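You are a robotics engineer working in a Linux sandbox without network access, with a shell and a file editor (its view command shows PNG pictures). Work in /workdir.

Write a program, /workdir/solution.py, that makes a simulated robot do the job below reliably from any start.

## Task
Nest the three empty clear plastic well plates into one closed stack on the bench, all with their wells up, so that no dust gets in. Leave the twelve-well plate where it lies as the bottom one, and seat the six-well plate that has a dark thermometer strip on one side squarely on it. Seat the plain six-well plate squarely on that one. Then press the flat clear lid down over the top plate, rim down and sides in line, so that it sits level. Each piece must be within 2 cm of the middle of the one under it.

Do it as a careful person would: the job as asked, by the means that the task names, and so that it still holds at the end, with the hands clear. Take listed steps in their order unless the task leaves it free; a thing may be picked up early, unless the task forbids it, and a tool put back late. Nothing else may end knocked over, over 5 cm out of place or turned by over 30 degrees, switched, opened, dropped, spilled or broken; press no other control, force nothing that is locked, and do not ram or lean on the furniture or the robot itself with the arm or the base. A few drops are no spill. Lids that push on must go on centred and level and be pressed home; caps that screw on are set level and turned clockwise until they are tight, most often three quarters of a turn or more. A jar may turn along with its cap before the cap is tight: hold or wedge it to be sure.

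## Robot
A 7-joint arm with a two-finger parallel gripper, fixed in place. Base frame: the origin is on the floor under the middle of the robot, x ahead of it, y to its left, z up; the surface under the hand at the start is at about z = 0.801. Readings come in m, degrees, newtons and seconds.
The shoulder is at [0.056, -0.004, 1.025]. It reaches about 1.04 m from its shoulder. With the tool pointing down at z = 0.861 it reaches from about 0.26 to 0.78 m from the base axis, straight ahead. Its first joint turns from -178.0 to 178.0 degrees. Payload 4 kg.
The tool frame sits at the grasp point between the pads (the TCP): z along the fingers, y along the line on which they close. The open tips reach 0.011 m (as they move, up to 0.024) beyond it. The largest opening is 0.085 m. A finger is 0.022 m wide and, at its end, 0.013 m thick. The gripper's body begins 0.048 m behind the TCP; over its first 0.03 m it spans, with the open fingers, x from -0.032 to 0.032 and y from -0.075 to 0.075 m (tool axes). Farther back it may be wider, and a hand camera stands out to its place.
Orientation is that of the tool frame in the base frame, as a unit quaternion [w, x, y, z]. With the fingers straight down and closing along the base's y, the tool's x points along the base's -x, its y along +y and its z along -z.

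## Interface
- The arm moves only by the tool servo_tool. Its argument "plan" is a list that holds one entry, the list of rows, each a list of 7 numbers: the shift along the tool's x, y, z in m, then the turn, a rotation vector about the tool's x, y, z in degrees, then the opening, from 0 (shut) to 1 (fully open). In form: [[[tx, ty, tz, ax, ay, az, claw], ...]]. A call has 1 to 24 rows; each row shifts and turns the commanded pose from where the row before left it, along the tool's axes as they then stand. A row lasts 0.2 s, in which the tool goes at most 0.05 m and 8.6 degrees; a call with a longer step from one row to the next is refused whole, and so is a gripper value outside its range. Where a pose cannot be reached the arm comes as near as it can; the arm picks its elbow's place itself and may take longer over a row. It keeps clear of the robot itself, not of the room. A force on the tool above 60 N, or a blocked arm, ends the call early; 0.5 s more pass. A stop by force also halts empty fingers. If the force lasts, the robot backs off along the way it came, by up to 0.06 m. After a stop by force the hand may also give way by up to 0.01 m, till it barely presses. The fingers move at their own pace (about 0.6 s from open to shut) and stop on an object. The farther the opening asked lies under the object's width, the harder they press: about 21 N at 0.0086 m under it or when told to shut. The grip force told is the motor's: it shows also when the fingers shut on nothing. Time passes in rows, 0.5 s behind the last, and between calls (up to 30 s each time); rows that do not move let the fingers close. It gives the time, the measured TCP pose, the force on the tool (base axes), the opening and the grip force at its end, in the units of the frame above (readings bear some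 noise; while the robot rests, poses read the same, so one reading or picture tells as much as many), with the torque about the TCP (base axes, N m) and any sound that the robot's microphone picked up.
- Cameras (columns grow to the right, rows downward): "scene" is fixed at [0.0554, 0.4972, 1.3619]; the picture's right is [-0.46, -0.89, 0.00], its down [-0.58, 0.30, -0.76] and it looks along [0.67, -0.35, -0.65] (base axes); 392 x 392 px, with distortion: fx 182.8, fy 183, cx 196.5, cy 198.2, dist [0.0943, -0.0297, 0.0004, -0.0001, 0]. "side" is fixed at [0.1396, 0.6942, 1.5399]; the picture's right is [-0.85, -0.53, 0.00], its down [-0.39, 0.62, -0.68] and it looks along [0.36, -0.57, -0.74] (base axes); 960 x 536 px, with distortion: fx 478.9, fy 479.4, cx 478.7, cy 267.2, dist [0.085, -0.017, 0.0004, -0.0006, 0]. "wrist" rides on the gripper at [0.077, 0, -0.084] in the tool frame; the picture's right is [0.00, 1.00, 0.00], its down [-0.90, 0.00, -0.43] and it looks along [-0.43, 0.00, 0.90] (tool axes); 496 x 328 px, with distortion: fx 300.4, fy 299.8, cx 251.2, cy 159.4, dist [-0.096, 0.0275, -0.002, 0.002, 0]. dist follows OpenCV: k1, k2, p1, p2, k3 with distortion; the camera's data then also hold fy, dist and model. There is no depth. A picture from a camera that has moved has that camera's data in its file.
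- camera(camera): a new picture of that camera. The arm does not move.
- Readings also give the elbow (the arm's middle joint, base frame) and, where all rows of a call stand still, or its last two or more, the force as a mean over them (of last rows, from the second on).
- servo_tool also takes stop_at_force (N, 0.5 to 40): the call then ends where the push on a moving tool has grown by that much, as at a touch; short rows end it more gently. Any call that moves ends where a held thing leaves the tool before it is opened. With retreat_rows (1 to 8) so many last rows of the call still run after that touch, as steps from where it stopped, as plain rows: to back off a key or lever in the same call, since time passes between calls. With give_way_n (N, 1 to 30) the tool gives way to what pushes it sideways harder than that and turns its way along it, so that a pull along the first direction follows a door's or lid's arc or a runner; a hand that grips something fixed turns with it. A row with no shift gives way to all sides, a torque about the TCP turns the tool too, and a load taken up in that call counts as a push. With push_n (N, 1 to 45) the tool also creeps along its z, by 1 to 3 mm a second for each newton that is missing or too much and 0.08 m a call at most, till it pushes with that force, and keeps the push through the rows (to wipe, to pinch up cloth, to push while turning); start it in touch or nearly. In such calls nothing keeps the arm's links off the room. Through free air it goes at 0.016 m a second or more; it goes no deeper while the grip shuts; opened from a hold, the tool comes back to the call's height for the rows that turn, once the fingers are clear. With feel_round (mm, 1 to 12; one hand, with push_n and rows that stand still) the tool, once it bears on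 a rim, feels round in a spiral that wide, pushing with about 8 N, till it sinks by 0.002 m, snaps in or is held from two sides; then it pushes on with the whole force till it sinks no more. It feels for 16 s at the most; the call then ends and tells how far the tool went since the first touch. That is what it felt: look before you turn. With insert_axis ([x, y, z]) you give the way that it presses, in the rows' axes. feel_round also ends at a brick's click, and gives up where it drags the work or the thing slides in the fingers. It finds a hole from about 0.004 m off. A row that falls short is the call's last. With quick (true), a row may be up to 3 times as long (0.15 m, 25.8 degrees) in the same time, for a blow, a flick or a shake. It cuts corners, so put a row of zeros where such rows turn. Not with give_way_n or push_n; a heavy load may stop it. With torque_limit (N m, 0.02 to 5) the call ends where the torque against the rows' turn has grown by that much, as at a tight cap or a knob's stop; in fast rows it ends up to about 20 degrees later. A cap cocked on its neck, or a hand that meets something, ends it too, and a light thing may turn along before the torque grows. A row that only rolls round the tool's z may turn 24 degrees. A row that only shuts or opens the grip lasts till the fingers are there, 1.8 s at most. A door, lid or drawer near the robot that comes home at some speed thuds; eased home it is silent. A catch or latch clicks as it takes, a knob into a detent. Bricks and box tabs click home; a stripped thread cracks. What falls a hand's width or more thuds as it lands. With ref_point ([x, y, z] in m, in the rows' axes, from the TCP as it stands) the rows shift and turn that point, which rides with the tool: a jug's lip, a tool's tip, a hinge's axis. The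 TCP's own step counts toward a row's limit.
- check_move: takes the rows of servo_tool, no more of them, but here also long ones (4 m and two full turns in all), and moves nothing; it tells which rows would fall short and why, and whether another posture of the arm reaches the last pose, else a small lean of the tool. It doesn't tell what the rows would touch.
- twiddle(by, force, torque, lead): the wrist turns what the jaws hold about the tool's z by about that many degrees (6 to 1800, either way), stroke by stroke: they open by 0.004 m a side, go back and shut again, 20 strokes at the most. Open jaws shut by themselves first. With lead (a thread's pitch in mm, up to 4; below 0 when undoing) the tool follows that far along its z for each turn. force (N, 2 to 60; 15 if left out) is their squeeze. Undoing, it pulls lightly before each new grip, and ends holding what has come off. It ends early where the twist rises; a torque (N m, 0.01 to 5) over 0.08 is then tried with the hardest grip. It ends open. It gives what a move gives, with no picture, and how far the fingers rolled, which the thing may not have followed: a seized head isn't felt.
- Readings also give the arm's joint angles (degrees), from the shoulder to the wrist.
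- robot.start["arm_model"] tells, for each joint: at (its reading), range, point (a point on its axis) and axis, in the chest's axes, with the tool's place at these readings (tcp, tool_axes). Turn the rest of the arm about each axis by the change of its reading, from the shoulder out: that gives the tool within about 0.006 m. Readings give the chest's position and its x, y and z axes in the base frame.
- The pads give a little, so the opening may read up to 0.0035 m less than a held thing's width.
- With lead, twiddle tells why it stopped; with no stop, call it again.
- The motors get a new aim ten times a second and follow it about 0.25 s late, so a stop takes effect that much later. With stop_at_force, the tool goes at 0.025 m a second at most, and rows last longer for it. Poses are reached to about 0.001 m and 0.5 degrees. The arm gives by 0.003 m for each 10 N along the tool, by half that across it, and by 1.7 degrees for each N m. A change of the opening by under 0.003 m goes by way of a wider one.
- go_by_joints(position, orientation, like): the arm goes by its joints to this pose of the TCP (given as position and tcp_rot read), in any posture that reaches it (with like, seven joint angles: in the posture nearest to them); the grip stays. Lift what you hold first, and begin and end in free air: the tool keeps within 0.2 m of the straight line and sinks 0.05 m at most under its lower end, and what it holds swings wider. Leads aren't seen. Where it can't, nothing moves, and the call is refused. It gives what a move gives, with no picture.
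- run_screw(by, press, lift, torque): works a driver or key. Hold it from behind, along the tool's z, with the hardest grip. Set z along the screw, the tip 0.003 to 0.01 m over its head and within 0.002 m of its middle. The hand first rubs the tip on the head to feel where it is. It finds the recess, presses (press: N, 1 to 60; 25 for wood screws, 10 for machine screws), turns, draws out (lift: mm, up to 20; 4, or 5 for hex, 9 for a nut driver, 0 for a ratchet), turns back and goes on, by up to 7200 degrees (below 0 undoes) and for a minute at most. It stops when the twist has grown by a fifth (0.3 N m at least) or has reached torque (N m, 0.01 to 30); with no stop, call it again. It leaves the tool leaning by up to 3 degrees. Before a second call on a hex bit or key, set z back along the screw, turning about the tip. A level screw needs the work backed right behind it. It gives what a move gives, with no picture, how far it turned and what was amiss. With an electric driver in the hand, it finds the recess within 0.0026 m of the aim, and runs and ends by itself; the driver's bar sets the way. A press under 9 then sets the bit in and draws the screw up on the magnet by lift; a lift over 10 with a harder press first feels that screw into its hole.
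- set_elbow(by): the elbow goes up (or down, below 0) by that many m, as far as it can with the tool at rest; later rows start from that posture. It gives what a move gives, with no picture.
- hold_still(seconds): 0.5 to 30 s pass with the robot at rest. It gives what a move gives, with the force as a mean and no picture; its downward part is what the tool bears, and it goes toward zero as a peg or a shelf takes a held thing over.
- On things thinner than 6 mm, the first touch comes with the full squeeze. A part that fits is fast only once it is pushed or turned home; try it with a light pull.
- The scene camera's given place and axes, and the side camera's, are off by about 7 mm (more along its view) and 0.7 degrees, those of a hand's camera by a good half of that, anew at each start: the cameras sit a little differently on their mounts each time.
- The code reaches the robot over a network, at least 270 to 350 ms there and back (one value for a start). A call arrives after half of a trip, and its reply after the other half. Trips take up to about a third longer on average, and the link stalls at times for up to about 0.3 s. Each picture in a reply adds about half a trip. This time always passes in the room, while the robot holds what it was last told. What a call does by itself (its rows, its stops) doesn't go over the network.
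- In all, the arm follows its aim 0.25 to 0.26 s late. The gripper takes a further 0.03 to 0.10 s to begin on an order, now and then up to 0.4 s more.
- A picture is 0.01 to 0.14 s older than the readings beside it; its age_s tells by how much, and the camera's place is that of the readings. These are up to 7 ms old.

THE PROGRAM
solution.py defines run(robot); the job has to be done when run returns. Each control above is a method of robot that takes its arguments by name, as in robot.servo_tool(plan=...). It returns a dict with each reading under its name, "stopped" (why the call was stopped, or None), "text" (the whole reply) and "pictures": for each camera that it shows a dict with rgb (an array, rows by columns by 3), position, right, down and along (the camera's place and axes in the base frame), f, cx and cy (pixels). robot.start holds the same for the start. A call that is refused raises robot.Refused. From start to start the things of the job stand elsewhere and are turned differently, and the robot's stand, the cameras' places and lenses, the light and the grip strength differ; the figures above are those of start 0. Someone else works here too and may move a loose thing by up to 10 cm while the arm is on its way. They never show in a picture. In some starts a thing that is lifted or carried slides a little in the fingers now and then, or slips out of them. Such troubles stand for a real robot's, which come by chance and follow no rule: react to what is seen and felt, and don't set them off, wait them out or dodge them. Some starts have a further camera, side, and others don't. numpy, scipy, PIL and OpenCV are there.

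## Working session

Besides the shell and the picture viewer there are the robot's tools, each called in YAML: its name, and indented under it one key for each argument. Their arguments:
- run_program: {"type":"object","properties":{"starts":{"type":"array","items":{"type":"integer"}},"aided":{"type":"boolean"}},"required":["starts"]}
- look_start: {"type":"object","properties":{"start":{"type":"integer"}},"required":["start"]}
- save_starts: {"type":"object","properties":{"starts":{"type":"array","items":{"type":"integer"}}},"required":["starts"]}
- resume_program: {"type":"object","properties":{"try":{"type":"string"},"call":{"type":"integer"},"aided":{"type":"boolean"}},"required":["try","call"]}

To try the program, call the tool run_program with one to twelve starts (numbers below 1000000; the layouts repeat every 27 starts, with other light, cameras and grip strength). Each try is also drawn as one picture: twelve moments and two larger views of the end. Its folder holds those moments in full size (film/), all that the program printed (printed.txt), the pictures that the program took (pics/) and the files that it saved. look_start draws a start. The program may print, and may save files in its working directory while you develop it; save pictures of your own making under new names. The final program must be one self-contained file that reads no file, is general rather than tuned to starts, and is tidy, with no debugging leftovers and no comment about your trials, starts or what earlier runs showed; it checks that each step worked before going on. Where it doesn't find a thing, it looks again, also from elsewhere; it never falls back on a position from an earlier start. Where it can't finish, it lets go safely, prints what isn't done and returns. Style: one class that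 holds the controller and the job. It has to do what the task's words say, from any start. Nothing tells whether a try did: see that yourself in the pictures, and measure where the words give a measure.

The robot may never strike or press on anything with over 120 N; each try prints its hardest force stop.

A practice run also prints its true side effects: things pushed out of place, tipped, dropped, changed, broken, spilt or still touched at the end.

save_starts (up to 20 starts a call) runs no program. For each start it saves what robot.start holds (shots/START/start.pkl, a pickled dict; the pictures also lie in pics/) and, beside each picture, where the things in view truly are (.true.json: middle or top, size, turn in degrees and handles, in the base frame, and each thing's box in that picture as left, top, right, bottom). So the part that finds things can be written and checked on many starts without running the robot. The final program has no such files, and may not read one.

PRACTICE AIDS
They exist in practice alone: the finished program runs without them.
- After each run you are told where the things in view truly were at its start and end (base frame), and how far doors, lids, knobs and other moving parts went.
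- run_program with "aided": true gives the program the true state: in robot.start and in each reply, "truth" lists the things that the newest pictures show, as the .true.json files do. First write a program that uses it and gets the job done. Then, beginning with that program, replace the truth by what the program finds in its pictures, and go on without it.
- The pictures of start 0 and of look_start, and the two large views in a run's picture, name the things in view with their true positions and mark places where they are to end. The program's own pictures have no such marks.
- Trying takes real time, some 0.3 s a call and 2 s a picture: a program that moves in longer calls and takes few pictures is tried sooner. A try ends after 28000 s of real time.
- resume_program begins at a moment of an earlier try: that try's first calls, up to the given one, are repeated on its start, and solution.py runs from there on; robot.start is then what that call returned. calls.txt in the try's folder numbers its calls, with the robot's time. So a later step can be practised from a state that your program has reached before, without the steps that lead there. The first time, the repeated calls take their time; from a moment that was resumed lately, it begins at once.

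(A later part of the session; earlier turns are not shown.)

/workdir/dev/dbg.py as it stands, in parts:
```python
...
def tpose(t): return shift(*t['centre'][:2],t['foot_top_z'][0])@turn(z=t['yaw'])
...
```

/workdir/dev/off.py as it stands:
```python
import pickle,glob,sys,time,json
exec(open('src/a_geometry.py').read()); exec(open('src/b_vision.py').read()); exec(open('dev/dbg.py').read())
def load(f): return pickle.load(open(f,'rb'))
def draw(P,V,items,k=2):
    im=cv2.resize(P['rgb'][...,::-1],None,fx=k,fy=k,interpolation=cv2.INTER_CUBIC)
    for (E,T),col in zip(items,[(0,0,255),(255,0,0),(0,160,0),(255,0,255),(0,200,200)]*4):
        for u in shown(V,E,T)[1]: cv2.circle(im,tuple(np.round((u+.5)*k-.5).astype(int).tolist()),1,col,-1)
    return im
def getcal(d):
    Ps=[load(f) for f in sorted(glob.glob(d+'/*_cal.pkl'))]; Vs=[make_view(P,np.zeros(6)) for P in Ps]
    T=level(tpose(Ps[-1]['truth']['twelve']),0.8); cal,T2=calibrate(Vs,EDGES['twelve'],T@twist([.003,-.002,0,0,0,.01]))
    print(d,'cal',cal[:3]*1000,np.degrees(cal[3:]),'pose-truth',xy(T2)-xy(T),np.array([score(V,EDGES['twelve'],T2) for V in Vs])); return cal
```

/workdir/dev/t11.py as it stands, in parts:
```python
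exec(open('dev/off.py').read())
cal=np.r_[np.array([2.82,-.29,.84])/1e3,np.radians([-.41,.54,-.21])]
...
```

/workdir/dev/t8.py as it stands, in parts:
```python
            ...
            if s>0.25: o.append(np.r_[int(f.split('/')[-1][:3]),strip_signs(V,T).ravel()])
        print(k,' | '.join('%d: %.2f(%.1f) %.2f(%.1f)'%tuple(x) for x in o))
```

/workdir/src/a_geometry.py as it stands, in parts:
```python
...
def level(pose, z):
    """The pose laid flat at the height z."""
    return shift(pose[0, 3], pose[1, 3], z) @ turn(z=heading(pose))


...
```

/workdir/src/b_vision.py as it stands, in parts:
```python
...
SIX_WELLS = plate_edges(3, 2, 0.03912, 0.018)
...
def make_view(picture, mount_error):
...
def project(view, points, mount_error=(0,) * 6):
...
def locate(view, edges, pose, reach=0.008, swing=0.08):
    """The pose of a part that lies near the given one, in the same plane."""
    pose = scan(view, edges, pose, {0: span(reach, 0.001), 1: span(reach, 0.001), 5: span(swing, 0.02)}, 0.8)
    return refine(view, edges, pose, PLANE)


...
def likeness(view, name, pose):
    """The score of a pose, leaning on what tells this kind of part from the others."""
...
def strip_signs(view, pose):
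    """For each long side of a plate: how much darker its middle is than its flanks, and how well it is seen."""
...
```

run_program:
  starts: [3,8,14,0]
  aided: true

```text
start 3: the program ran to its end; ended at 297 s after 145 calls; force stops 0; side effects: none; picture: runs/027_start3/film.png
truly, at the start (base frame, m): six-well plate with thermometer strip middle [0.531, 0.454, 0.81], turned 27.0 degrees; twelve-well plate middle [0.551, 0.136, 0.81], turned 165.0 degrees; six-well plate middle [0.721, 0.098, 0.81], turned -126.0 degrees; well plate lid middle [0.746, -0.147, 0.805], turned 149.0 degrees; apply button middle [0.578, 0.311, 0.834], slid to -0.0 (shut 0.0, open 0.004); feed button middle [0.604, 0.284, 0.834], slid to -0.0 (shut 0.0, open 0.004); reset button middle [0.631, 0.258, 0.834], slid to -0.0 (shut 0.0, open 0.004); labeller power switch middle [0.657, 0.231, 0.839], turned to 60.0 degrees (shut 0.0, open 60.0); printer cover middle [0.679, 0.485, 1.012], turned to -0.0 degrees (shut 0.0, open 165.0)
truly, at the end (base frame, m): six-well plate with thermometer strip middle [0.554, 0.134, 0.828], turned -15.0 degrees; twelve-well plate middle [0.554, 0.134, 0.81], turned 165.0 degrees; six-well plate middle [0.554, 0.134, 0.846], turned -15.0 degrees; well plate lid middle [0.555, 0.135, 0.854], turned 165.0 degrees; labeller power switch middle [0.657, 0.231, 0.839], turned to 60.0 degrees (shut 0.0, open 60.0); reset button middle [0.631, 0.258, 0.834], slid to -0.0 (shut 0.0, open 0.004); feed button middle [0.604, 0.284, 0.834], slid to -0.0 (shut 0.0, open 0.004); apply button middle [0.578, 0.311, 0.834], slid to -0.0 (shut 0.0, open 0.004); printer cover middle [0.679, 0.485, 1.012], turned to -0.0 degrees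 (shut 0.0, open 165.0)
truly, parts that move: apply button slides from 0 (shut) to 4 (open) mm: -0 at the start, -0 to -0 on the way, -0 at the end; feed button slides from 0 (shut) to 4 (open) mm: -0 at the start, -0 to -0 on the way, -0 at the end; reset button slides from 0 (shut) to 4 (open) mm: -0 at the start, -0 to -0 on the way, -0 at the end; labeller power switch turns from 0 (shut) to 60 (open) degrees: 60 at the start, 60 to 60 on the way, 60 at the end; printer cover turns from 0 (shut) to 165 (open) degrees: -0 at the start, -0 to -0 on the way, -0 at the end; print head lever turns from 0 (shut) to 85 (open) degrees: -0 at the start, -0 to -0 on the way, -0 at the end; liner rewind knob turns from 0 (shut) to 360 (open) degrees: 0 at the start, 0 to 0 on the way, 0 at the end; ribbon supply knob turns from 0 (shut) to 360 (open) degrees: 0 at the start, 0 to 0 on the way, 0 at the end
   inspect twelve 0.71 [549.5 131.1 800.  165. ] t0
   cal [ 3.88 -0.09  0.91] [-0.4   0.25 -0.02] [0.71 0.67 0.64 0.66]
   inspect strip 0.84 [531.9 453.5 800.   26.9] t0
   strip [0. 0.] [0.82 1.54]
   strip [0.28 0.  ] [2.82 1.54]
   pinch 29.60
   grasp 0.82 [  0.13  -0.58 -29.3   -0.28  -0.14  -0.09]
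   inspect twelve 0.54 [551.9 135.4 800.  165.1] t0
   grasp 0.73 [  0.04  -0.6  -29.33  -0.24   0.24  -0.06]
   74 press    [-2.3 -0.7  1.3 -0.2 -0.2 -0. ] F [0.9 0.3 4.1] M [-0.22 -0.01  0.02] w 12.4 
   76 press    [-4.6 -3.3  0.3  0.1 -0.1 -0. ] F [-0.1 -0.   4.2] M [ 0.01 -0.1   0.02] w 12.4 
   misfit 0.45 0.67 [-0.   -0.01  0.24 -0.06  0.09 -0.06]
== stacked strip 85.6
   inspect plain 0.81 [721.1  97.2 800.   53.7] t0
   pinch 30.81
   grasp 0.79 [  0.59  -0.57 -30.44  -0.41  -0.15  -0.11]
   inspect strip 0.46 [551.4 134.3 818.  165.1] t0
   grasp 0.70 [  0.63  -0.48 -30.33  -0.27  -0.18  -0.06]
  168 press    [ 2.6  1.4  0.9 -0.2 -0.1 -0.2] F [-0.4  0.1  4.6] M [ 0.01 -0.03  0.  ] w 12.0 
  170 press    [ 5.2  3.5  0.7 -0.2 -0.1 -0. ] F [-0.6 -0.1  5.2] M [-0.03 -0.02  0.01] w 12.0 
   misfit 0.38 0.61 [-0.11  0.04  0.4   0.08  0.14 -0.01]
== stacked plain 179.7
   inspect lid 0.80 [ 746.4 -148.   800.   148.8] t0
  200 snug     [-0.3  3.4 17.1  2.   0.1  0.2] F [-0.2  0.9  2.1] M [ 0.05 -0.03  0.01] w 85.2 
  212 down8    [ 1.3  4.4 13.8 -0.5 -0.8  0.3] F [-3.6  0.2 15.3] M [ 0.02 -0.02  0.02] w 85.8 
   grasp 0.64 [  0.27  -0.42 -13.49   0.16   0.82   0.01]
   inspect plain 0.53 [550.7 131.8 836.  164.9] t0
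   grasp 0.60 [  0.29  -0.43 -13.54   0.24   0.83   0.01]
  237 on       [-0.1  0.3  0.1  0.  -0.   0. ] F [-1.  -0.8  5.7] M [ 0.04  0.02 -0.01] w 85.8 
  242 rolled   [-0.5  0.2 -1.1 -0.3 -0.   0. ] F [-0.1  0.3  0.3] M [-0.01  0.02 -0.03] w 85.0 
    [-25.0, 41.8, -38.9, 103.4, 3.6, 32.2, 157.8]
SNAP laid 121
      TRUE lid [541 121 860] 162.0 t7 [0.847, 0.874] plain [552 134 846] -15.0 t0 [0.836, 0.857]
   inspect plain 0.52 [552.3 133.5 836.  164.6] t0
   inspect plain 0.52 [554.1 133.8 836.  164.7] t0
   proud 2.0 
   proud 1.5 
      TRUE lid [555 135 854] 165.0 t0 [0.849, 0.859] plain [554 134 846] -15.0 t0 [0.836, 0.857]
== stacked lid 291.7
The stack is closed.
      TRUE twelve [554 134 810] 165.0 t0 [0.8, 0.82] strip [554 134 828] -15.0 t0 [0.818, 0.838] plain [554 134 846] -15.0 t0 [0.836, 0.857] lid [555 135 854] 165.0 t0 [0.849, 0.859]

start 8: the program ran to its end; ended at 555 s after 267 calls; force stops 0; side effects: none; picture: runs/027_start8/film.png
truly, at the start (base frame, m): six-well plate with thermometer strip middle [0.518, 0.527, 0.81], turned -23.0 degrees; twelve-well plate middle [0.276, 0.36, 0.81], turned -43.0 degrees; six-well plate middle [0.704, 0.193, 0.81], turned -147.0 degrees; well plate lid middle [0.771, -0.08, 0.805], turned 26.0 degrees; labeller power switch middle [0.657, 0.302, 0.839], turned to 60.0 degrees (shut 0.0, open 60.0); reset button middle [0.631, 0.328, 0.834], slid to -0.0 (shut 0.0, open 0.004); feed button middle [0.604, 0.355, 0.834], slid to -0.0 (shut 0.0, open 0.004)
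truly, at the end (base frame, m): six-well plate with thermometer strip middle [0.279, 0.351, 0.828], turned -43.0 degrees; twelve-well plate middle [0.279, 0.351, 0.81], turned -43.0 degrees; six-well plate middle [0.279, 0.351, 0.846], turned -43.0 degrees; well plate lid middle [0.279, 0.35, 0.854], turned 137.0 degrees; apply button middle [0.578, 0.381, 0.834], slid to -0.0 (shut 0.0, open 0.004); feed button middle [0.604, 0.355, 0.834], slid to -0.0 (shut 0.0, open 0.004); print head lever middle [0.535, 0.666, 0.994], turned to -0.0 degrees (shut 0.0, open 85.0); reset button middle [0.631, 0.328, 0.834], slid to -0.0 (shut 0.0, open 0.004); labeller power switch middle [0.657, 0.302, 0.839], turned to 60.0 degrees (shut 0.0, open 60.0); printer cover middle [0.679, 0.556, 1.012], turned to -0.0 degrees (shut 0.0, open 165.0); ribbon take-up knob middle [0.608, 0.697, 1.053], turned to 0.0 degrees (shut 0.0, open 360.0)
truly, parts that move: labeller power switch turns from 0 (shut) to 60 (open) degrees: 60 at the start, 60 to 60 on the way, 60 at the end; reset button slides from 0 (shut) to 4 (open) mm: -0 at the start, -0 to -0 on the way, -0 at the end; feed button slides from 0 (shut) to 4 (open) mm: -0 at the start, -0 to -0 on the way, -0 at the end; apply button slides from 0 (shut) to 4 (open) mm: -0 at the start, -0 to -0 on the way, -0 at the end; print head lever turns from 0 (shut) to 85 (open) degrees: -0 at the start, -0 to -0 on the way, -0 at the end; printer cover turns from 0 (shut) to 165 (open) degrees: -0 at the start, -0 to -0 on the way, -0 at the end; print head slides from 0 (shut) to 10 (open) mm: -0 at the start, -0 to -0 on the way, -0 at the end; read button slides from 0 (shut) to 4 (open) mm: -0 at the start, -0 to -0 on the way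, -0 at the end
58.9 818.  136.7] t0
   grasp 0.69 [  0.32  -0.24 -36.68   0.1    0.06   0.01]
  328 press    [-2.5 -3.4  0.3 -0.4  0.2  0.2] F [1.1 1.  4.4] M [ 0.03  0.15 -0.03] w 12.0 
   misfit 0.48 0.70 [ 0.02  0.05  0.12  0.33 -0.01 -0.03]
== stacked plain 337.2
   inspect lid 0.07 [145.4 402.1 800.  136.8] t0
   inspect lid 0.14 [625.5 324.  800.  137.9] t0
   inspect lid 0.83 [771.8 -80.  800.   26. ] t0
  362 slid     [ 0.1  0.   1.3  0.  -0.  -0. ] F [ 1.8 -1.7  4.3] M [-0.04 -0.01  0.03] w 0.0 
   inspect lid 0.84 [ 779.5 -170.9  800.     3.9] t0
   inspect lid 0.71 [ 779.8 -170.8  800.     3.8] t0
  382 slid     [ 0.2  0.   1.1 -0.  -0.  -0. ] F [ 0.5 -1.5  3.7] M [-0.05  0.01  0.01] w 0.1 
   inspect lid 0.83 [ 738.6 -122.9  800.     3.5] t0
   inspect lid 0.91 [ 738.7 -123.   800.     3.5] t0
  398 snug     [ 0.8 -0.8 17.3 -2.4 -0.  -0. ] F [-0.7  0.1  2.9] M [-0.1   0.03 -0.05] w 85.4 
  418 down13   [ 4.9 -3.3 16.7 -0.  -0.8  0.1] F [-4.1 -0.6 28.9] M [-1.04  0.18 -0.11] w 86.8 
   grasp 0.56 [ -2.37   0.48 -30.5    0.17   1.01  -0.66]
Trying again: the lid did not come up with the fingers.
   at 421.4 [ 743.8 -125.7  834.     3.6] 0.0853
      TRUE strip [281 358 828] -43.0 t0 [0.818, 0.838] plain [281 358 846] -43.0 t0 [0.836, 0.857] lid [ 742 -126  805] 3.0 t0 [0.8, 0.81]
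   inspect lid 0.91 [ 742.5 -126.7  800.     3. ] t0
  443 snug     [ 0.7 -2.  17.4 -2.3  0.3  0.2] F [0.  0.1 0. ] M [-0.03 -0.01 -0.  ] w 85.3 
  456 down9    [ 3.4 -4.2 13.6  0.2 -0.5 -0.3] F [-2.3 -0.7 16.2] M [-0.04  0.02 -0.02] w 86.1 
   grasp 0.71 [ -1.03  -0.33 -13.03  -0.37   0.25  -0.14]
   inspect plain 0.64 [280.9 357.7 836.  137. ] t0
   grasp 0.61 [ -0.97  -0.47 -12.96   0.64   0.17  -0.05]
  493 on       [0.9 0.2 0.2 0.3 0.2 0. ] F [-0.3  0.5  5.8] M [0.27 0.02 0.01] w 86.1 
  499 rolled   [-1.   0.9 -1.3  0.4 -0.1  0.3] F [-0.1  0.8  1.7] M [ 0.01  0.   -0.02] w 85.2 
    [49.8, 46.8, -10.8, 80.3, 2.7, 77.6, -102.7]
SNAP laid 242
      TRUE lid [286 370 860] 139.0 t7 [0.847, 0.874] plain [280 357 846] -43.0 t0 [0.836, 0.857]
   inspect plain 0.63 [279.7 356.2 836.  137.4] t0
   inspect plain 0.67 [279.6 350.5 836.  137.2] t0
   proud 1.9 
   proud 1.6 
      TRUE lid [279 350 854] 137.0 t0 [0.849, 0.859] plain [279 351 846] -43.0 t0 [0.836, 0.857]
== stacked lid 550.5
The stack is closed.
      TRUE twelve [279 351 810] -43.0 t0 [0.8, 0.82] strip [279 351 828] -43.0 t0 [0.818, 0.838] plain [279 351 846] -43.0 t0 [0.836, 0.857] lid [279 350 854] 137.0 t0 [0.849, 0.859]

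start 14: the program ran to its end; ended at 596 s after 287 calls; force stops 0; side effects: none; picture: runs/027_start14/film.png
truly, at the start (base frame, m): six-well plate with thermometer strip middle [0.434, 0.467, 0.81], turned 114.0 degrees; twelve-well plate middle [0.32, 0.349, 0.81], turned 62.0 degrees; six-well plate middle [0.674, 0.186, 0.81], turned 90.0 degrees; well plate lid middle [0.814, -0.105, 0.805], turned -115.0 degrees; feed button middle [0.604, 0.355, 0.834], slid to -0.0 (shut 0.0, open 0.004); reset button middle [0.631, 0.328, 0.834], slid to -0.0 (shut 0.0, open 0.004); apply button middle [0.578, 0.381, 0.834], slid to -0.0 (shut 0.0, open 0.004); labeller power switch middle [0.657, 0.302, 0.839], turned to 60.0 degrees (shut 0.0, open 60.0)
truly, at the end (base frame, m): six-well plate with thermometer strip middle [0.321, 0.356, 0.828], turned -117.0 degrees; twelve-well plate middle [0.321, 0.356, 0.81], turned 63.0 degrees; six-well plate middle [0.321, 0.356, 0.846], turned -117.0 degrees; well plate lid middle [0.32, 0.357, 0.854], turned 63.0 degrees; apply button middle [0.578, 0.381, 0.834], slid to -0.0 (shut 0.0, open 0.004); feed button middle [0.604, 0.355, 0.834], slid to -0.0 (shut 0.0, open 0.004); reset button middle [0.631, 0.328, 0.834], slid to -0.0 (shut 0.0, open 0.004); labeller power switch middle [0.657, 0.302, 0.839], turned to 60.0 degrees (shut 0.0, open 60.0); printer cover middle [0.679, 0.556, 1.012], turned to -0.0 degrees (shut 0.0, open 165.0); ribbon take-up knob middle [0.609, 0.696, 1.053], turned to 0.0 degrees (shut 0.0, open 360.0); print head middle [0.596, 0.713, 0.961], slid to -0.0 (shut 0.0, open 0.01)
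truly, parts that move: feed button slides from 0 (shut) to 4 (open) mm: -0 at the start, -0 to -0 on the way, -0 at the end; reset button slides from 0 (shut) to 4 (open) mm: -0 at the start, -0 to -0 on the way, -0 at the end; apply button slides from 0 (shut) to 4 (open) mm: -0 at the start, -0 to -0 on the way, -0 at the end; labeller power switch turns from 0 (shut) to 60 (open) degrees: 60 at the start, 60 to 60 on the way, 60 at the end; printer cover turns from 0 (shut) to 165 (open) degrees: -0 at the start, -0 to -0 on the way, -0 at the end; liner rewind knob turns from 0 (shut) to 360 (open) degrees: 0 at the start, 0 to 0 on the way, 0 at the end; ribbon take-up knob turns from 0 (shut) to 360 (open) degrees: 0 at the start, 0 to 0 on the way, 0 at the end; ribbon supply knob turns from 0 (shut) to 360 (open) degrees: 0 at the start, 0 to 0 on the way, 0 at the end
 -0.01  0.02] w 85.8 
   grasp 0.61 [-0.22  1.9  -9.19 -0.55  0.4   0.05]
   inspect plain 0.58 [320.5 354.8 836.   62.7] t0
   grasp 0.57 [  1.01   2.11 -15.73   0.15   0.61   0.21]
  435 on       [ 0.3  0.1 -1.3  0.1 -0.1  0.2] F [-0.2  0.1 -0.3] M [-0.01 -0.    0.  ] w 85.8 
Trying again: the lid did not come to rest on the stack.
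   at 434.6 [ 306.3  359.8  870.7 -117.3] 0.0858
      TRUE strip [320 355 828] -117.0 t0 [0.818, 0.838] plain [320 354 846] -117.0 t0 [0.836, 0.857] lid [307 360 863] 63.0 t1 [0.858, 0.869]
   inspect plain 0.55 [320.5 355.1 836.   62.7] t0
Trying again: the fingers did not meet the stack.
   at 443.8 [ 320.3  354.2  875.2 -117.3] 0.0858
      TRUE strip [320 355 828] -117.0 t0 [0.818, 0.838] plain [320 354 846] -117.0 t0 [0.836, 0.857] lid [320 354 867] 63.0 t1 [0.861, 0.873]
   inspect plain 0.56 [320.6 355.  836.   62.7] t0
Trying again: the fingers did not meet the stack.
   at 457.3 [ 321.6  354.7  875.3 -117.3] 0.0858
      TRUE strip [320 355 828] -117.0 t0 [0.818, 0.838] plain [320 354 846] -117.0 t0 [0.836, 0.857] lid [321 355 863] 63.0 t1 [0.857, 0.869]
   inspect plain 0.56 [320.4 354.9 836.   62.7] t0
Trying again: the fingers did not meet the stack.
   at 470.8 [ 319.7  354.9  874.9 -117.3] 0.0858
      TRUE strip [320 355 828] -117.0 t0 [0.818, 0.838] plain [320 354 846] -117.0 t0 [0.836, 0.857] lid [320 355 863] 63.0 t0 [0.857, 0.868]
   inspect plain 0.56 [320.4 355.  836.   62.7] t0
Trying again: the move was stopped: stopped in row 3: the held thing left the tool; the commanded pose is now the measured one.
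   at 481.5 [ 321.   354.8  902.6 -117.5] 0.0
      TRUE strip [320 355 828] -117.0 t0 [0.818, 0.838] plain [320 355 846] -117.0 t0 [0.836, 0.857] lid [311 362 861] 62.0 t7 [0.847, 0.874]
   inspect plain 0.54 [320.3 354.8 836.   62.7] t0
   proud 9.5 
   inspect plain 0.52 [320.5 355.  836.   62.7] t0
   inspect plain 0.56 [324.1 356.3 836.   62.6] t0
   proud 6.3 
      TRUE lid [326 359 858] 63.0 t4 [0.849, 0.866] plain [324 356 846] -117.0 t0 [0.836, 0.857]
   inspect plain 0.57 [324.3 356.3 836.   62.6] t0
   inspect plain 0.59 [321.2 356.2 836.   62.7] t0
   proud 2.0 
   proud 1.7 
      TRUE lid [320 357 854] 63.0 t0 [0.849, 0.859] plain [321 356 846] -117.0 t0 [0.836, 0.857]
== stacked lid 591.3
The stack is closed.
      TRUE twelve [321 356 810] 63.0 t0 [0.8, 0.82] strip [321 356 828] -117.0 t0 [0.818, 0.838] plain [321 356 846] -117.0 t0 [0.836, 0.857] lid [320 357 854] 63.0 t0 [0.849, 0.859]

start 0: the program ran to its end; ended at 478 s after 258 calls; force stops 0; side effects: none; picture: runs/027_start0/film.png
truly, at the start (base frame, m): six-well plate with thermometer strip middle [0.417, 0.5, 0.81], turned 92.0 degrees; twelve-well plate middle [0.484, 0.226, 0.81], turned 149.0 degrees; six-well plate middle [0.656, 0.168, 0.81], turned 51.0 degrees; well plate lid middle [0.645, -0.124, 0.805], turned -145.0 degrees; labeller power switch middle [0.586, 0.302, 0.839], turned to 60.0 degrees (shut 0.0, open 60.0); reset button middle [0.56, 0.328, 0.834], slid to -0.0 (shut 0.0, open 0.004); feed button middle [0.534, 0.355, 0.834], slid to -0.0 (shut 0.0, open 0.004); read button middle [0.873, -0.049, 0.814], slid to -0.0 (shut 0.0, open 0.004); apply button middle [0.507, 0.381, 0.834], slid to -0.0 (shut 0.0, open 0.004)
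truly, at the end (base frame, m): six-well plate with thermometer strip middle [0.492, 0.228, 0.828], turned 149.0 degrees; twelve-well plate middle [0.492, 0.228, 0.81], turned 149.0 degrees; six-well plate middle [0.492, 0.228, 0.846], turned 149.0 degrees; well plate lid middle [0.493, 0.228, 0.854], turned -31.0 degrees; labeller power switch middle [0.586, 0.302, 0.839], turned to 60.0 degrees (shut 0.0, open 60.0); reset button middle [0.56, 0.328, 0.834], slid to -0.0 (shut 0.0, open 0.004); feed button middle [0.534, 0.355, 0.834], slid to -0.0 (shut 0.0, open 0.004); apply button middle [0.507, 0.381, 0.834], slid to -0.0 (shut 0.0, open 0.004); printer cover middle [0.608, 0.556, 1.012], turned to -0.0 degrees (shut 0.0, open 165.0); label reel middle [0.694, 0.564, 1.012], turned -45.0 degrees; liner rewind knob middle [0.639, 0.598, 0.916], turned to 0.0 degrees (shut 0.0, open 360.0)
truly, parts that move: labeller power switch turns from 0 (shut) to 60 (open) degrees: 60 at the start, 60 to 60 on the way, 60 at the end; reset button slides from 0 (shut) to 4 (open) mm: -0 at the start, -0 to -0 on the way, -0 at the end; feed button slides from 0 (shut) to 4 (open) mm: -0 at the start, -0 to -0 on the way, -0 at the end; read button slides from 0 (shut) to 4 (open) mm: -0 at the start, -0 to -0 on the way, -0 at the end; apply button slides from 0 (shut) to 4 (open) mm: -0 at the start, -0 to -0 on the way, -0 at the end; print head lever turns from 0 (shut) to 85 (open) degrees: -0 at the start, -0 to -0 on the way, -0 at the end; printer cover turns from 0 (shut) to 165 (open) degrees: -0 at the start, -0 to -0 on the way, -0 at the end; liner rewind knob turns from 0 (shut) to 360 (open) degrees: 0 at the start, 0 to 0 on the way, 0 at the end
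come up with the fingers.
   at 267.9 [636.8 -71.3 833.6  24.3] 0.0852
      TRUE strip [487 226 828] 148.0 t0 [0.818, 0.838] plain [487 226 846] 148.0 t0 [0.836, 0.857] lid [634 -73 805] -156.0 t0 [0.8, 0.81]
   inspect lid 0.72 [634.4 -73.5 800.   24. ] t0
  293 snug     [-0.2 -2.1 17.6 -2.3  0.1 -0.1] F [ 1.  -0.2  1.9] M [-0.07 -0.01 -0.02] w 85.2 
  313 down13   [ 4.1 -5.9 17.3 -0.4 -0.7 -0.3] F [-5.7  4.4 35.1] M [-1.39  0.29 -0.25] w 86.5 
   grasp 0.61 [ -0.89   0.45 -36.1    0.93   0.78  -0.48]
Trying again: the lid did not come up with the fingers.
   at 316.6 [641.  -77.8 836.2  23.7] 0.0851
      TRUE strip [487 226 828] 148.0 t0 [0.818, 0.838] plain [487 226 846] 148.0 t0 [0.836, 0.857] lid [640 -77 805] -157.0 t0 [0.8, 0.81]
   inspect lid 0.77 [640.1 -77.4 800.   23.2] t0
  335 snug     [ 0.6 -2.4 17.  -2.4  0.  -0.3] F [-1.2  0.2  2.5] M [-0.1  -0.01 -0.06] w 85.1 
  355 down13   [ 4.8 -6.  16.8 -0.7 -0.9 -0.4] F [-6.5  4.8 37.5] M [-1.49  0.35 -0.25] w 86.2 
   grasp 0.53 [ -1.99   0.42 -32.53   2.67   0.36  -0.12]
Trying again: the lid did not come up with the fingers.
   at 358.7 [647.  -80.  833.6  22.7] 0.0852
      TRUE strip [487 226 828] 148.0 t0 [0.818, 0.838] plain [487 226 846] 148.0 t0 [0.836, 0.857] lid [645 -81 805] -158.0 t0 [0.8, 0.81]
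   inspect lid 0.75 [645.4 -80.7 800.   22.3] t0
  380 snug     [ 0.7 -2.5 17.1 -2.3 -0.3 -0.2] F [-0.5  0.6  2.8] M [-0.09  0.02  0.04] w 85.2 
  392 down9    [ 3.3 -5.6 12.7  1.2 -0.6 -0.2] F [-3.6  1.5 20.6] M [-0.24  0.09 -0.06] w 86.3 
   grasp 0.67 [ -1.57  -0.03 -12.5   -1.06   0.36  -0.28]
   inspect plain 0.57 [487.6 225.8 836.  148.3] t0
   grasp 0.56 [ -1.58  -0.05 -12.51  -0.64   0.5   -0.2 ]
  418 on       [-1.  -0.3  0.1  0.   0.2 -0. ] F [-0.  -0.9  2.9] M [-0.07  0.02 -0.02] w 86.3 
  424 rolled   [-1.3  0.9 -1.9 -0.   0.   0. ] F [-0.  -0.3  1.1] M [-0.05 -0.    0.02] w 85.3 
    [-6.2, 33.1, -32.0, 117.7, 4.5, 14.6, -54.2]
SNAP laid 234
      TRUE lid [480 215 857] -32.0 t6 [0.847, 0.867] plain [488 227 846] 149.0 t0 [0.836, 0.857]
   inspect plain 0.51 [488.1 227.4 836.  148.4] t0
   inspect plain 0.63 [492.2 227.7 836.  148.4] t0
   proud 1.9 
   proud 1.6 
      TRUE lid [493 228 854] -31.0 t0 [0.849, 0.859] plain [492 228 846] 149.0 t0 [0.836, 0.857]
== stacked lid 472.6
The stack is closed.
      TRUE twelve [492 228 810] 149.0 t0 [0.8, 0.82] strip [492 228 828] 149.0 t0 [0.818, 0.838] plain [492 228 846] 149.0 t0 [0.836, 0.857] lid [493 228 854] -31.0 t0 [0.849, 0.859]
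```

```bash
cd /workdir; for s in 8 14 0; do echo "--- $s"; sed '/SNAP laid/,$d' runs/027_start$s/printed.txt | cut -c1-170 | head -75 | grep -v '^      TRUE strip.*xx'; done | head -190
```

```text
--- 8
   inspect twelve 0.82 [273.3 358.8 800.  137.5] t0
   cal [ 2.63 -2.23  6.66] [-0.35  0.13  0.5 ] [0.79 0.8  0.7  0.87]
   inspect strip 0.85 [704.3 192.5 800.   32.5] t0
   strip [0. 0.] [1.53 1.38]
   strip [0. 0.] [3.53 1.97]
   strip [0. 0.] [3.53 3.97]
   inspect strip 0.76 [518.4 527.  800.  156.8] t0
   strip [0. 0.] [0.95 1.76]
   strip [0. 0.] [1.72 3.15]
   strip [0.06 0.  ] [2.05 5.15]
   strip [0.04 0.  ] [2.98 5.82]
   inspect strip 0.86 [704.4 192.3 800.   32.4] t0
   strip [0. 0.] [4.01 3.72]
   inspect strip 0.77 [518.3 526.7 800.  156.8] t0
   strip [0.27 0.  ] [3.02 3.8 ]
   pinch 30.00
   grasp 0.81 [  0.43  -0.37 -29.75   0.19   0.39  -0.03]
Trying again: the move was stopped: stopped in row 9: the held thing left the tool; the commanded pose is now the measured one.
   at 226.1 [336.3 387.9 908.2 -33.4] 0.0
      TRUE strip [386 414 810] -22.0 t0 [0.8, 0.82] plain [704 193 810] -147.0 t0 [0.8, 0.82] lid [771 -80 805] 26.0 t0 [0.8, 0.81]
   inspect strip 0.77 [385.8 413.7 800.  158.4] t0
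   inspect strip 0.79 [386.1 413.7 800.  158.5] t0
   strip [0.4 0. ] [1.67 5.23]
   strip [0.39 0.  ] [3.67 5.23]
   pinch 31.80
   grasp 0.82 [  0.05  -0.35 -31.78   0.22   0.31  -0.01]
   inspect twelve 0.63 [276.6 359.6 800.  137.1] t0
   grasp 0.77 [  0.1   -0.33 -31.79   0.27   0.3   -0.02]
  266 press    [ 3.   2.8  0.2  0.1 -0.1 -0.3] F [-1.  -1.5  4.1] M [-0.01  0.03  0.01] w 12.0 
   misfit 0.59 0.76 [ 0.2   0.03 -0.13 -0.03  0.16  0.01]
== stacked strip 275.0
   inspect plain 0.86 [704.4 192.3 800.   32.4] t0
   pinch 31.20
   grasp 0.80 [  0.35  -0.32 -31.28   0.09  -0.    -0.06]
   inspect strip 0.53 [279.5 358.9 818.  136.7] t0
   grasp 0.69 [  0.32  -0.24 -36.68   0.1    0.06   0.01]
  328 press    [-2.5 -3.4  0.3 -0.4  0.2  0.2] F [1.1 1.  4.4] M [ 0.03  0.15 -0.03] w 12.0 
   misfit 0.48 0.70 [ 0.02  0.05  0.12  0.33 -0.01 -0.03]
== stacked plain 337.2
   inspect lid 0.07 [145.4 402.1 800.  136.8] t0
   inspect lid 0.14 [625.5 324.  800.  137.9] t0
   inspect lid 0.83 [771.8 -80.  800.   26. ] t0
  362 slid     [ 0.1  0.   1.3  0.  -0.  -0. ] F [ 1.8 -1.7  4.3] M [-0.04 -0.01  0.03] w 0.0 
   inspect lid 0.84 [ 779.5 -170.9  800.     3.9] t0
   inspect lid 0.71 [ 779.8 -170.8  800.     3.8] t0
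  382 slid     [ 0.2  0.   1.1 -0.  -0.  -0. ] F [ 0.5 -1.5  3.7] M [-0.05  0.01  0.01] w 0.1 
   inspect lid 0.83 [ 738.6 -122.9  800.     3.5] t0
   inspect lid 0.91 [ 738.7 -123.   800.     3.5] t0
  398 snug     [ 0.8 -0.8 17.3 -2.4 -0.  -0. ] F [-0.7  0.1  2.9] M [-0.1   0.03 -0.05] w 85.4 
  418 down13   [ 4.9 -3.3 16.7 -0.  -0.8  0.1] F [-4.1 -0.6 28.9] M [-1.04  0.18 -0.11] w 86.8 
   grasp 0.56 [ -2.37   0.48 -30.5    0.17   1.01  -0.66]
Trying again: the lid did not come up with the fingers.
   at 421.4 [ 743.8 -125.7  834.     3.6] 0.0853
      TRUE strip [281 358 828] -43.0 t0 [0.818, 0.838] plain [281 358 846] -43.0 t0 [0.836, 0.857] lid [ 742 -126  805] 3.0 t0 [0.8, 0.81]
   inspect lid 0.91 [ 742.5 -126.7  800.     3. ] t0
  443 snug     [ 0.7 -2.  17.4 -2.3  0.3  0.2] F [0.  0.1 0. ] M [-0.03 -0.01 -0.  ] w 85.3 
  456 down9    [ 3.4 -4.2 13.6  0.2 -0.5 -0.3] F [-2.3 -0.7 16.2] M [-0.04  0.02 -0.02] w 86.1 
   grasp 0.71 [ -1.03  -0.33 -13.03  -0.37   0.25  -0.14]
   inspect plain 0.64 [280.9 357.7 836.  137. ] t0
   grasp 0.61 [ -0.97  -0.47 -12.96   0.64   0.17  -0.05]
  493 on       [0.9 0.2 0.2 0.3 0.2 0. ] F [-0.3  0.5  5.8] M [0.27 0.02 0.01] w 86.1 
  499 rolled   [-1.   0.9 -1.3  0.4 -0.1  0.3] F [-0.1  0.8  1.7] M [ 0.01  0.   -0.02] w 85.2 
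    [49.8, 46.8, -10.8, 80.3, 2.7, 77.6, -102.7]
--- 14
   inspect twelve 0.69 [319.2 346.3 800.   62. ] t0
   cal [-1.88 -1.24 -3.94] [ 0.3  0.4 -0.3] [0.69 0.73 0.71 0.76]
   inspect strip 0.63 [434.9 467.4 800.  114.2] t0
   strip [0.04 0.01] [0.54 1.53]
   strip [0.32 0.01] [2.54 1.53]
   pinch 30.90
   grasp 0.77 [  1.01   0.78 -30.57  -0.    -0.11   0.08]
   inspect twelve 0.64 [320.3 349.8 800.   62.5] t0
   grasp 0.65 [  0.83   0.77 -37.28   0.11  -0.04   0.11]
   86 press    [-3.7 -2.9  1.6 -0.   0.6 -0.3] F [0.6 0.8 4.6] M [-0.01  0.13 -0.07] w 12.2 
   88 press    [-5.8 -5.3  1.6 -0.   0.4 -0.3] F [0.6 1.3 4.5] M [ 0.01  0.16 -0.07] w 12.2 
   inspect twelve 0.60 [318.5 355.3 800.   62.6] t0
   grasp 0.67 [  0.99   0.8  -38.22   0.24  -0.62   0.09]
  105 press    [ 1.6  2.2  2.   0.2 -0.5  0.1] F [-1.2 -1.1  4.4] M [ 0.02 -0.25 -0.05] w 12.2 
  108 press    [3.8 4.4 0.6 0.2 0.2 0.2] F [ 0.3 -0.4  4. ] M [-0.01 -0.06  0.05] w 12.2 
   misfit 0.54 0.64 [-0.01  0.    0.35 -0.09  0.1   0.01]
== stacked strip 117.7
   inspect plain 0.84 [674.7 186.4 800.   89.7] t0
   pinch 30.50
   grasp 0.77 [  1.44   0.8  -29.83   0.16  -0.18   0.12]
Trying again: the move was stopped: stopped in row 9: the held thing left the tool; the commanded pose is now the measured one.
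   at 185.7 [509.6 203.2 909.  142.6] 0.0001
      TRUE strip [319 356 828] -117.0 t0 [0.818, 0.838] plain [569 154 810] 110.0 t0 [0.8, 0.82] lid [ 814 -105  805] -115.0 t0 [0.8, 0.81]
   inspect plain 0.86 [569.9 154.3 800.  109.9] t0
   inspect plain 0.73 [569.9 154.3 800.  110. ] t0
   pinch 30.50
   grasp 0.79 [  0.19   0.78 -30.07  -0.    -0.23   0.11]
   inspect strip 0.56 [319.2 356.4 818.   62.8] t0
   grasp 0.66 [  1.17   0.81 -38.72   0.21  -0.36   0.11]
  232 press    [ 2.5  1.8  0.8  0.2 -0.2 -0. ] F [-0.7 -1.3  4.5] M [-0.01 -0.2  -0.03] w 11.7 
   misfit 0.41 0.62 [-0.26  0.1   0.53 -0.21  0.19  0.11]
== stacked plain 241.9
   inspect lid 0.74 [ 814.9 -105.   800.    64.8] t0
  324 slid     [ 0.3  0.   1.2 -0.   0.  -0. ] F [ 3.2 -1.4  3.3] M [ 0.01 -0.02  0.04] w 0.2 
   inspect lid 0.52 [ 791.7 -135.1  800.    68.6] t0
   inspect lid 0.59 [ 797.7 -137.7  800.    68.5] t0
  357 slid     [ 0.2  0.   1.1 -0.   0.  -0. ] F [ 3.3 -0.8  3. ] M [-0.03  0.01  0.01] w 0.0 
   inspect lid 0.80 [749.9 -85.2 800.   68.1] t0
   inspect lid 0.91 [749.6 -84.8 800.   68.1] t0
  379 snug     [-0.9 -2.8 16.6 -2.6 -0.   0. ] F [ 0.6 -0.1  2.1] M [-0.07 -0.04  0.03] w 85.2 
  397 down12   [ 0.6 -6.6 13.4  0.6 -0.3 -0.2] F [-0.3 -1.2 21.2] M [-0.06 -0.01  0.02] w 85.8 
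   grasp 0.61 [-0.22  1.9  -9.19 -0.55  0.4   0.05]
   inspect plain 0.58 [320.5 354.8 836.   62.7] t0
   grasp 0.57 [  1.01   2.11 -15.73   0.15   0.61   0.21]
  435 on       [ 0.3  0.1 -1.3  0.1 -0.1  0.2] F [-0.2  0.1 -0.3] M [-0.01 -0.    0.  ] w 85.8 
Trying again: the lid did not come to rest on the stack.
   at 434.6 [ 306.3  359.8  870.7 -117.3] 0.0858
      TRUE strip [320 355 828] -117.0 t0 [0.818, 0.838] plain [320 354 846] -117.0 t0 [0.836, 0.857] lid [307 360 863] 63.0 t1 [0.858, 0.869]
   inspect plain 0.55 [320.5 355.1 836.   62.7] t0
Trying again: the fingers did not meet the stack.
   at 443.8 [ 320.3  354.2  875.2 -117.3] 0.0858
      TRUE strip [320 355 828] -117.0 t0 [0.818, 0.838] plain [320 354 846] -117.0 t0 [0.836, 0.857] lid [320 354 867] 63.0 t1 [0.861, 0.873]
   inspect plain 0.56 [320.6 355.  836.   62.7] t0
Trying again: the fingers did not meet the stack.
   at 457.3 [ 321.6  354.7  875.3 -117.3] 0.0858
      TRUE strip [320 355 828] -117.0 t0 [0.818, 0.838] plain [320 354 846] -117.0 t0 [0.836, 0.857] lid [321 355 863] 63.0 t1 [0.857, 0.869]
   inspect plain 0.56 [320.4 354.9 836.   62.7] t0
Trying again: the fingers did not meet the stack.
   at 470.8 [ 319.7  354.9  874.9 -117.3] 0.0858
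      TRUE strip [320 355 828] -117.0 t0 [0.818, 0.838] plain [320 354 846] -117.0 t0 [0.836, 0.857] lid [320 355 863] 63.0 t0 [0.857, 0.868]
   inspect plain 0.56 [320.4 355.  836.   62.7] t0
Trying again: the move was stopped: stopped in row 3: the held thing left the tool; the commanded pose is now the measured one.
   at 481.5 [ 321.   354.8  902.6 -117.5] 0.0
      TRUE strip [320 355 828] -117.0 t0 [0.818, 0.838] plain [320 355 846] -117.0 t0 [0.836, 0.857] lid [311 362 861] 62.0 t7 [0.847, 0.874]
   inspect plain 0.54 [320.3 354.8 836.   62.7] t0
   proud 9.5 
   inspect plain 0.52 [320.5 355.  836.   62.7] t0
   inspect plain 0.56 [324.1 356.3 836.   62.6] t0
   proud 6.3 
      TRUE lid [326 359 858] 63.0 t4 [0.849, 0.866] plain [324 356 846] -117.0 t0 [0.836, 0.857]
   inspect plain 0.57 [324.3 356.3 836.   62.6] t0
   inspect plain 0.59 [321.2 356.2 836.   62.7] t0
   proud 2.0 
   proud 1.7 
      TRUE lid [320 357 854] 63.0 t0 [0.849, 0.859] plain [321 356 846] -117.0 t0 [0.836, 0.857]
--- 0
   inspect twelve 0.67 [486.4 226.  800.  149.2] t0
   cal [-1.   -2.4   2.44] [-0.12 -0.02  0.72] [0.65 0.65 0.63 0.67]
   inspect strip 0.69 [416.9 499.8 800.   91.5] t0
   strip [0.14 0.  ] [1.02 1.52]
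   strip [0.29 0.  ] [3.02 1.8 ]
   pinch 31.00
   grasp 0.69 [  0.07  -0.03 -30.85  -0.21  -0.02  -0.2 ]
   inspect twelve 0.53 [484.9 225.4 800.  148.6] t0
   grasp 0.67 [  0.59   0.1  -32.83  -0.01   0.08  -0.12]
   80 press    [-0.9 -1.7  0.2 -0.   0.2 -0.1] F [1.5 0.9 4.4] M [ 0.04  0.   -0.  ] w 11.9 
   misfit 0.45 0.66 [-0.03 -0.    0.1  -0.19  0.03 -0.03]
== stacked strip 89.0
   inspect plain 0.77 [656.7 168.2 800.   51.2] t0
   pinch 29.40
   grasp 0.74 [  0.55  -0.01 -29.45  -0.21  -0.06  -0.22]
   inspect strip 0.47 [488.  226.  818.  148.4] t0
   grasp 0.60 [  0.59   0.03 -29.42  -0.18  -0.05  -0.17]
  165 press    [ 2.6  3.5  0.4  0.1 -0.1 -0.1] F [0.3 0.5 3.8] M [ 0.01 -0.04 -0.03] w 12.1 
   misfit 0.37 0.62 [-0.    0.05  0.01 -0.11  0.08 -0.02]
== stacked plain 173.7
   inspect lid 0.73 [ 645.3 -124.5  800.    34.9] t0
Trying again: the finger did not go down beside the lid.
   at 187.2 [ 642.7 -121.4  824.1   34.9] 0.0852
      TRUE strip [487 226 828] 148.0 t0 [0.818, 0.838] plain [487 226 846] 148.0 t0 [0.836, 0.857] lid [625 -64 805] -155.0 t0 [0.8, 0.81]
   inspect lid 0.60 [625.3 -63.3 800.   25.2] t0
   inspect lid 0.75 [625.1 -63.7 800.   25.1] t0
  207 snug     [ 0.  -3.3 18.1 -1.8  0.2  0.1] F [-0.9  0.4  0.3] M [-0.05 -0.02  0.02] w 85.2 
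  227 down13   [ 4.1 -6.6 17.  -0.3 -0.8 -0.2] F [-6.8  4.7 37.1] M [-1.46  0.33 -0.23] w 86.4 
   grasp 0.51 [ -3.08  -0.64 -31.83  -1.07   0.83  -0.49]
Trying again: the lid did not come up with the fingers.
   at 230.5 [632.6 -67.9 835.9  25.1] 0.0851
      TRUE strip [487 226 828] 148.0 t0 [0.818, 0.838] plain [487 226 846] 148.0 t0 [0.836, 0.857] lid [630 -68 805] -155.0 t0 [0.8, 0.81]
   inspect lid 0.75 [630.1 -68.4 800.   24.6] t0
  244 snug     [ 2.1 -3.  17.5 -2.4 -0.3  0. ] F [ 0.5 -0.3  3.5] M [-0.11  0.01 -0.01] w 85.1 
  264 down13   [ 5.2 -6.6 16.8 -0.6 -0.9 -0.3] F [-5.3  2.8 37.3] M [-1.47  0.35 -0.28] w 86.5 
   grasp 0.69 [ -3.1   -0.52 -33.37   2.03   0.4   -0.28]
Trying again: the lid did not come up with the fingers.
   at 267.9 [636.8 -71.3 833.6  24.3] 0.0852
      TRUE strip [487 226 828] 148.0 t0 [0.818, 0.838] plain [487 226 846] 148.0 t0 [0.836, 0.857] lid [634 -73 805] -156.0 t0 [0.8, 0.81]
   inspect lid 0.72 [634.4 -73.5 800.   24. ] t0
  293 snug     [-0.2 -2.1 17.6 -2.3  0.1 -0.1] F [ 1.  -0.2  1.9] M [-0.07 -0.01 -0.02] w 85.2 
  313 down13   [ 4.1 -5.9 17.3 -0.4 -0.7 -0.3] F [-5.7  4.4 35.1] M [-1.39  0.29 -0.25] w 86.5 
   grasp 0.61 [ -0.89   0.45 -36.1    0.93   0.78  -0.48]
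Trying again: the lid did not come up with the fingers.
   at 316.6 [641.  -77.8 836.2  23.7] 0.0851
      TRUE strip [487 226 828] 148.0 t0 [0.818, 0.838] plain [487 226 846] 148.0 t0 [0.836, 0.857] lid [640 -77 805] -157.0 t0 [0.8, 0.81]
   inspect lid 0.77 [640.1 -77.4 800.   23.2] t0
  335 snug     [ 0.6 -2.4 17.  -2.4  0.  -0.3] F [-1.2  0.2  2.5] M [-0.1  -0.01 -0.06] w 85.1 
  355 down13   [ 4.8 -6.  16.8 -0.7 -0.9 -0.4] F [-6.5  4.8 37.5] M [-1.49  0.35 -0.25] w 86.2 
```

```bash
cd /workdir; cat > dev/t12.py <<'E'
exec(open('dev/off.py').read())
import re
d=sys.argv[1]; line=[l for l in open(d+'/printed.txt') if l.startswith('   cal')][-1]; v=[float(x) for x in re.findall(r'-?\d+\.\d*',line)]; cal=np.r_[np.array(v[:3])/1e3,np.radians(v[3:6])]
fs=sorted(glob.glob(d+'/*_v.pkl'))[:int(sys.argv[2])]; T0=level(tpose(load(fs[-1])['truth']['strip']),.8); tiles=[]
for f in fs:
    P=load(f); V=make_view(P,cal); T=locate(V,SIX_WELLS,T0,.004,.02); s=likeness(V,'strip',T)
    if s>0.28:
        sg=strip_signs(V,T); print(f[-9:],'%.2f'%s,sg.ravel())
        c=project(V,T[:3,3][None])[0]; im=cv2.getRectSubPix(P['rgb'][...,::-1].copy(),(240,200),tuple(map(float,c))); im=cv2.resize(im,None,fx=2,fy=2,interpolation=cv2.INTER_CUBIC)
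        cv2.putText(im,f[-9:-6]+' %.2f(%.1f) %.2f(%.1f)'%tuple(sg.ravel()),(3,16),0,.55,(0,0,255),2); tiles.append(im)
tiles+=[0*tiles[0]]*(-len(tiles)%4); cv2.imwrite('v/m.png',np.vstack([np.hstack(tiles[i:i+4]) for i in range(0,len(tiles),4)]))
E
grep -c camera runs/027_start8/calls.txt; awk '/camera/{n++; if($2<215) m=n} END{print m}' runs/027_start8/calls.txt; python dev/t12.py runs/027_start8 $(awk '/camera/{n++; if($2<205) m=n} END{print m}' runs/027_start8/calls.txt)
```

```text
67
37
017_v.pkl 0.54 [0. 0. 0. 0.]
018_v.pkl 0.76 [0.   0.95 0.   1.76]
019_v.pkl 0.75 [0.   0.77 0.   1.39]
020_v.pkl 0.83 [0.4  0.33 0.   2.  ]
021_v.pkl 0.74 [0.   0.94 0.   0.67]
022_v.pkl 0.64 [0.4 2.  0.  2. ]
023_v.pkl 0.61 [0.4 1.5 0.  0. ]
025_v.pkl 0.32 [0. 0. 0. 0.]
035_v.pkl 0.53 [0.4 2.  0.  2. ]
```

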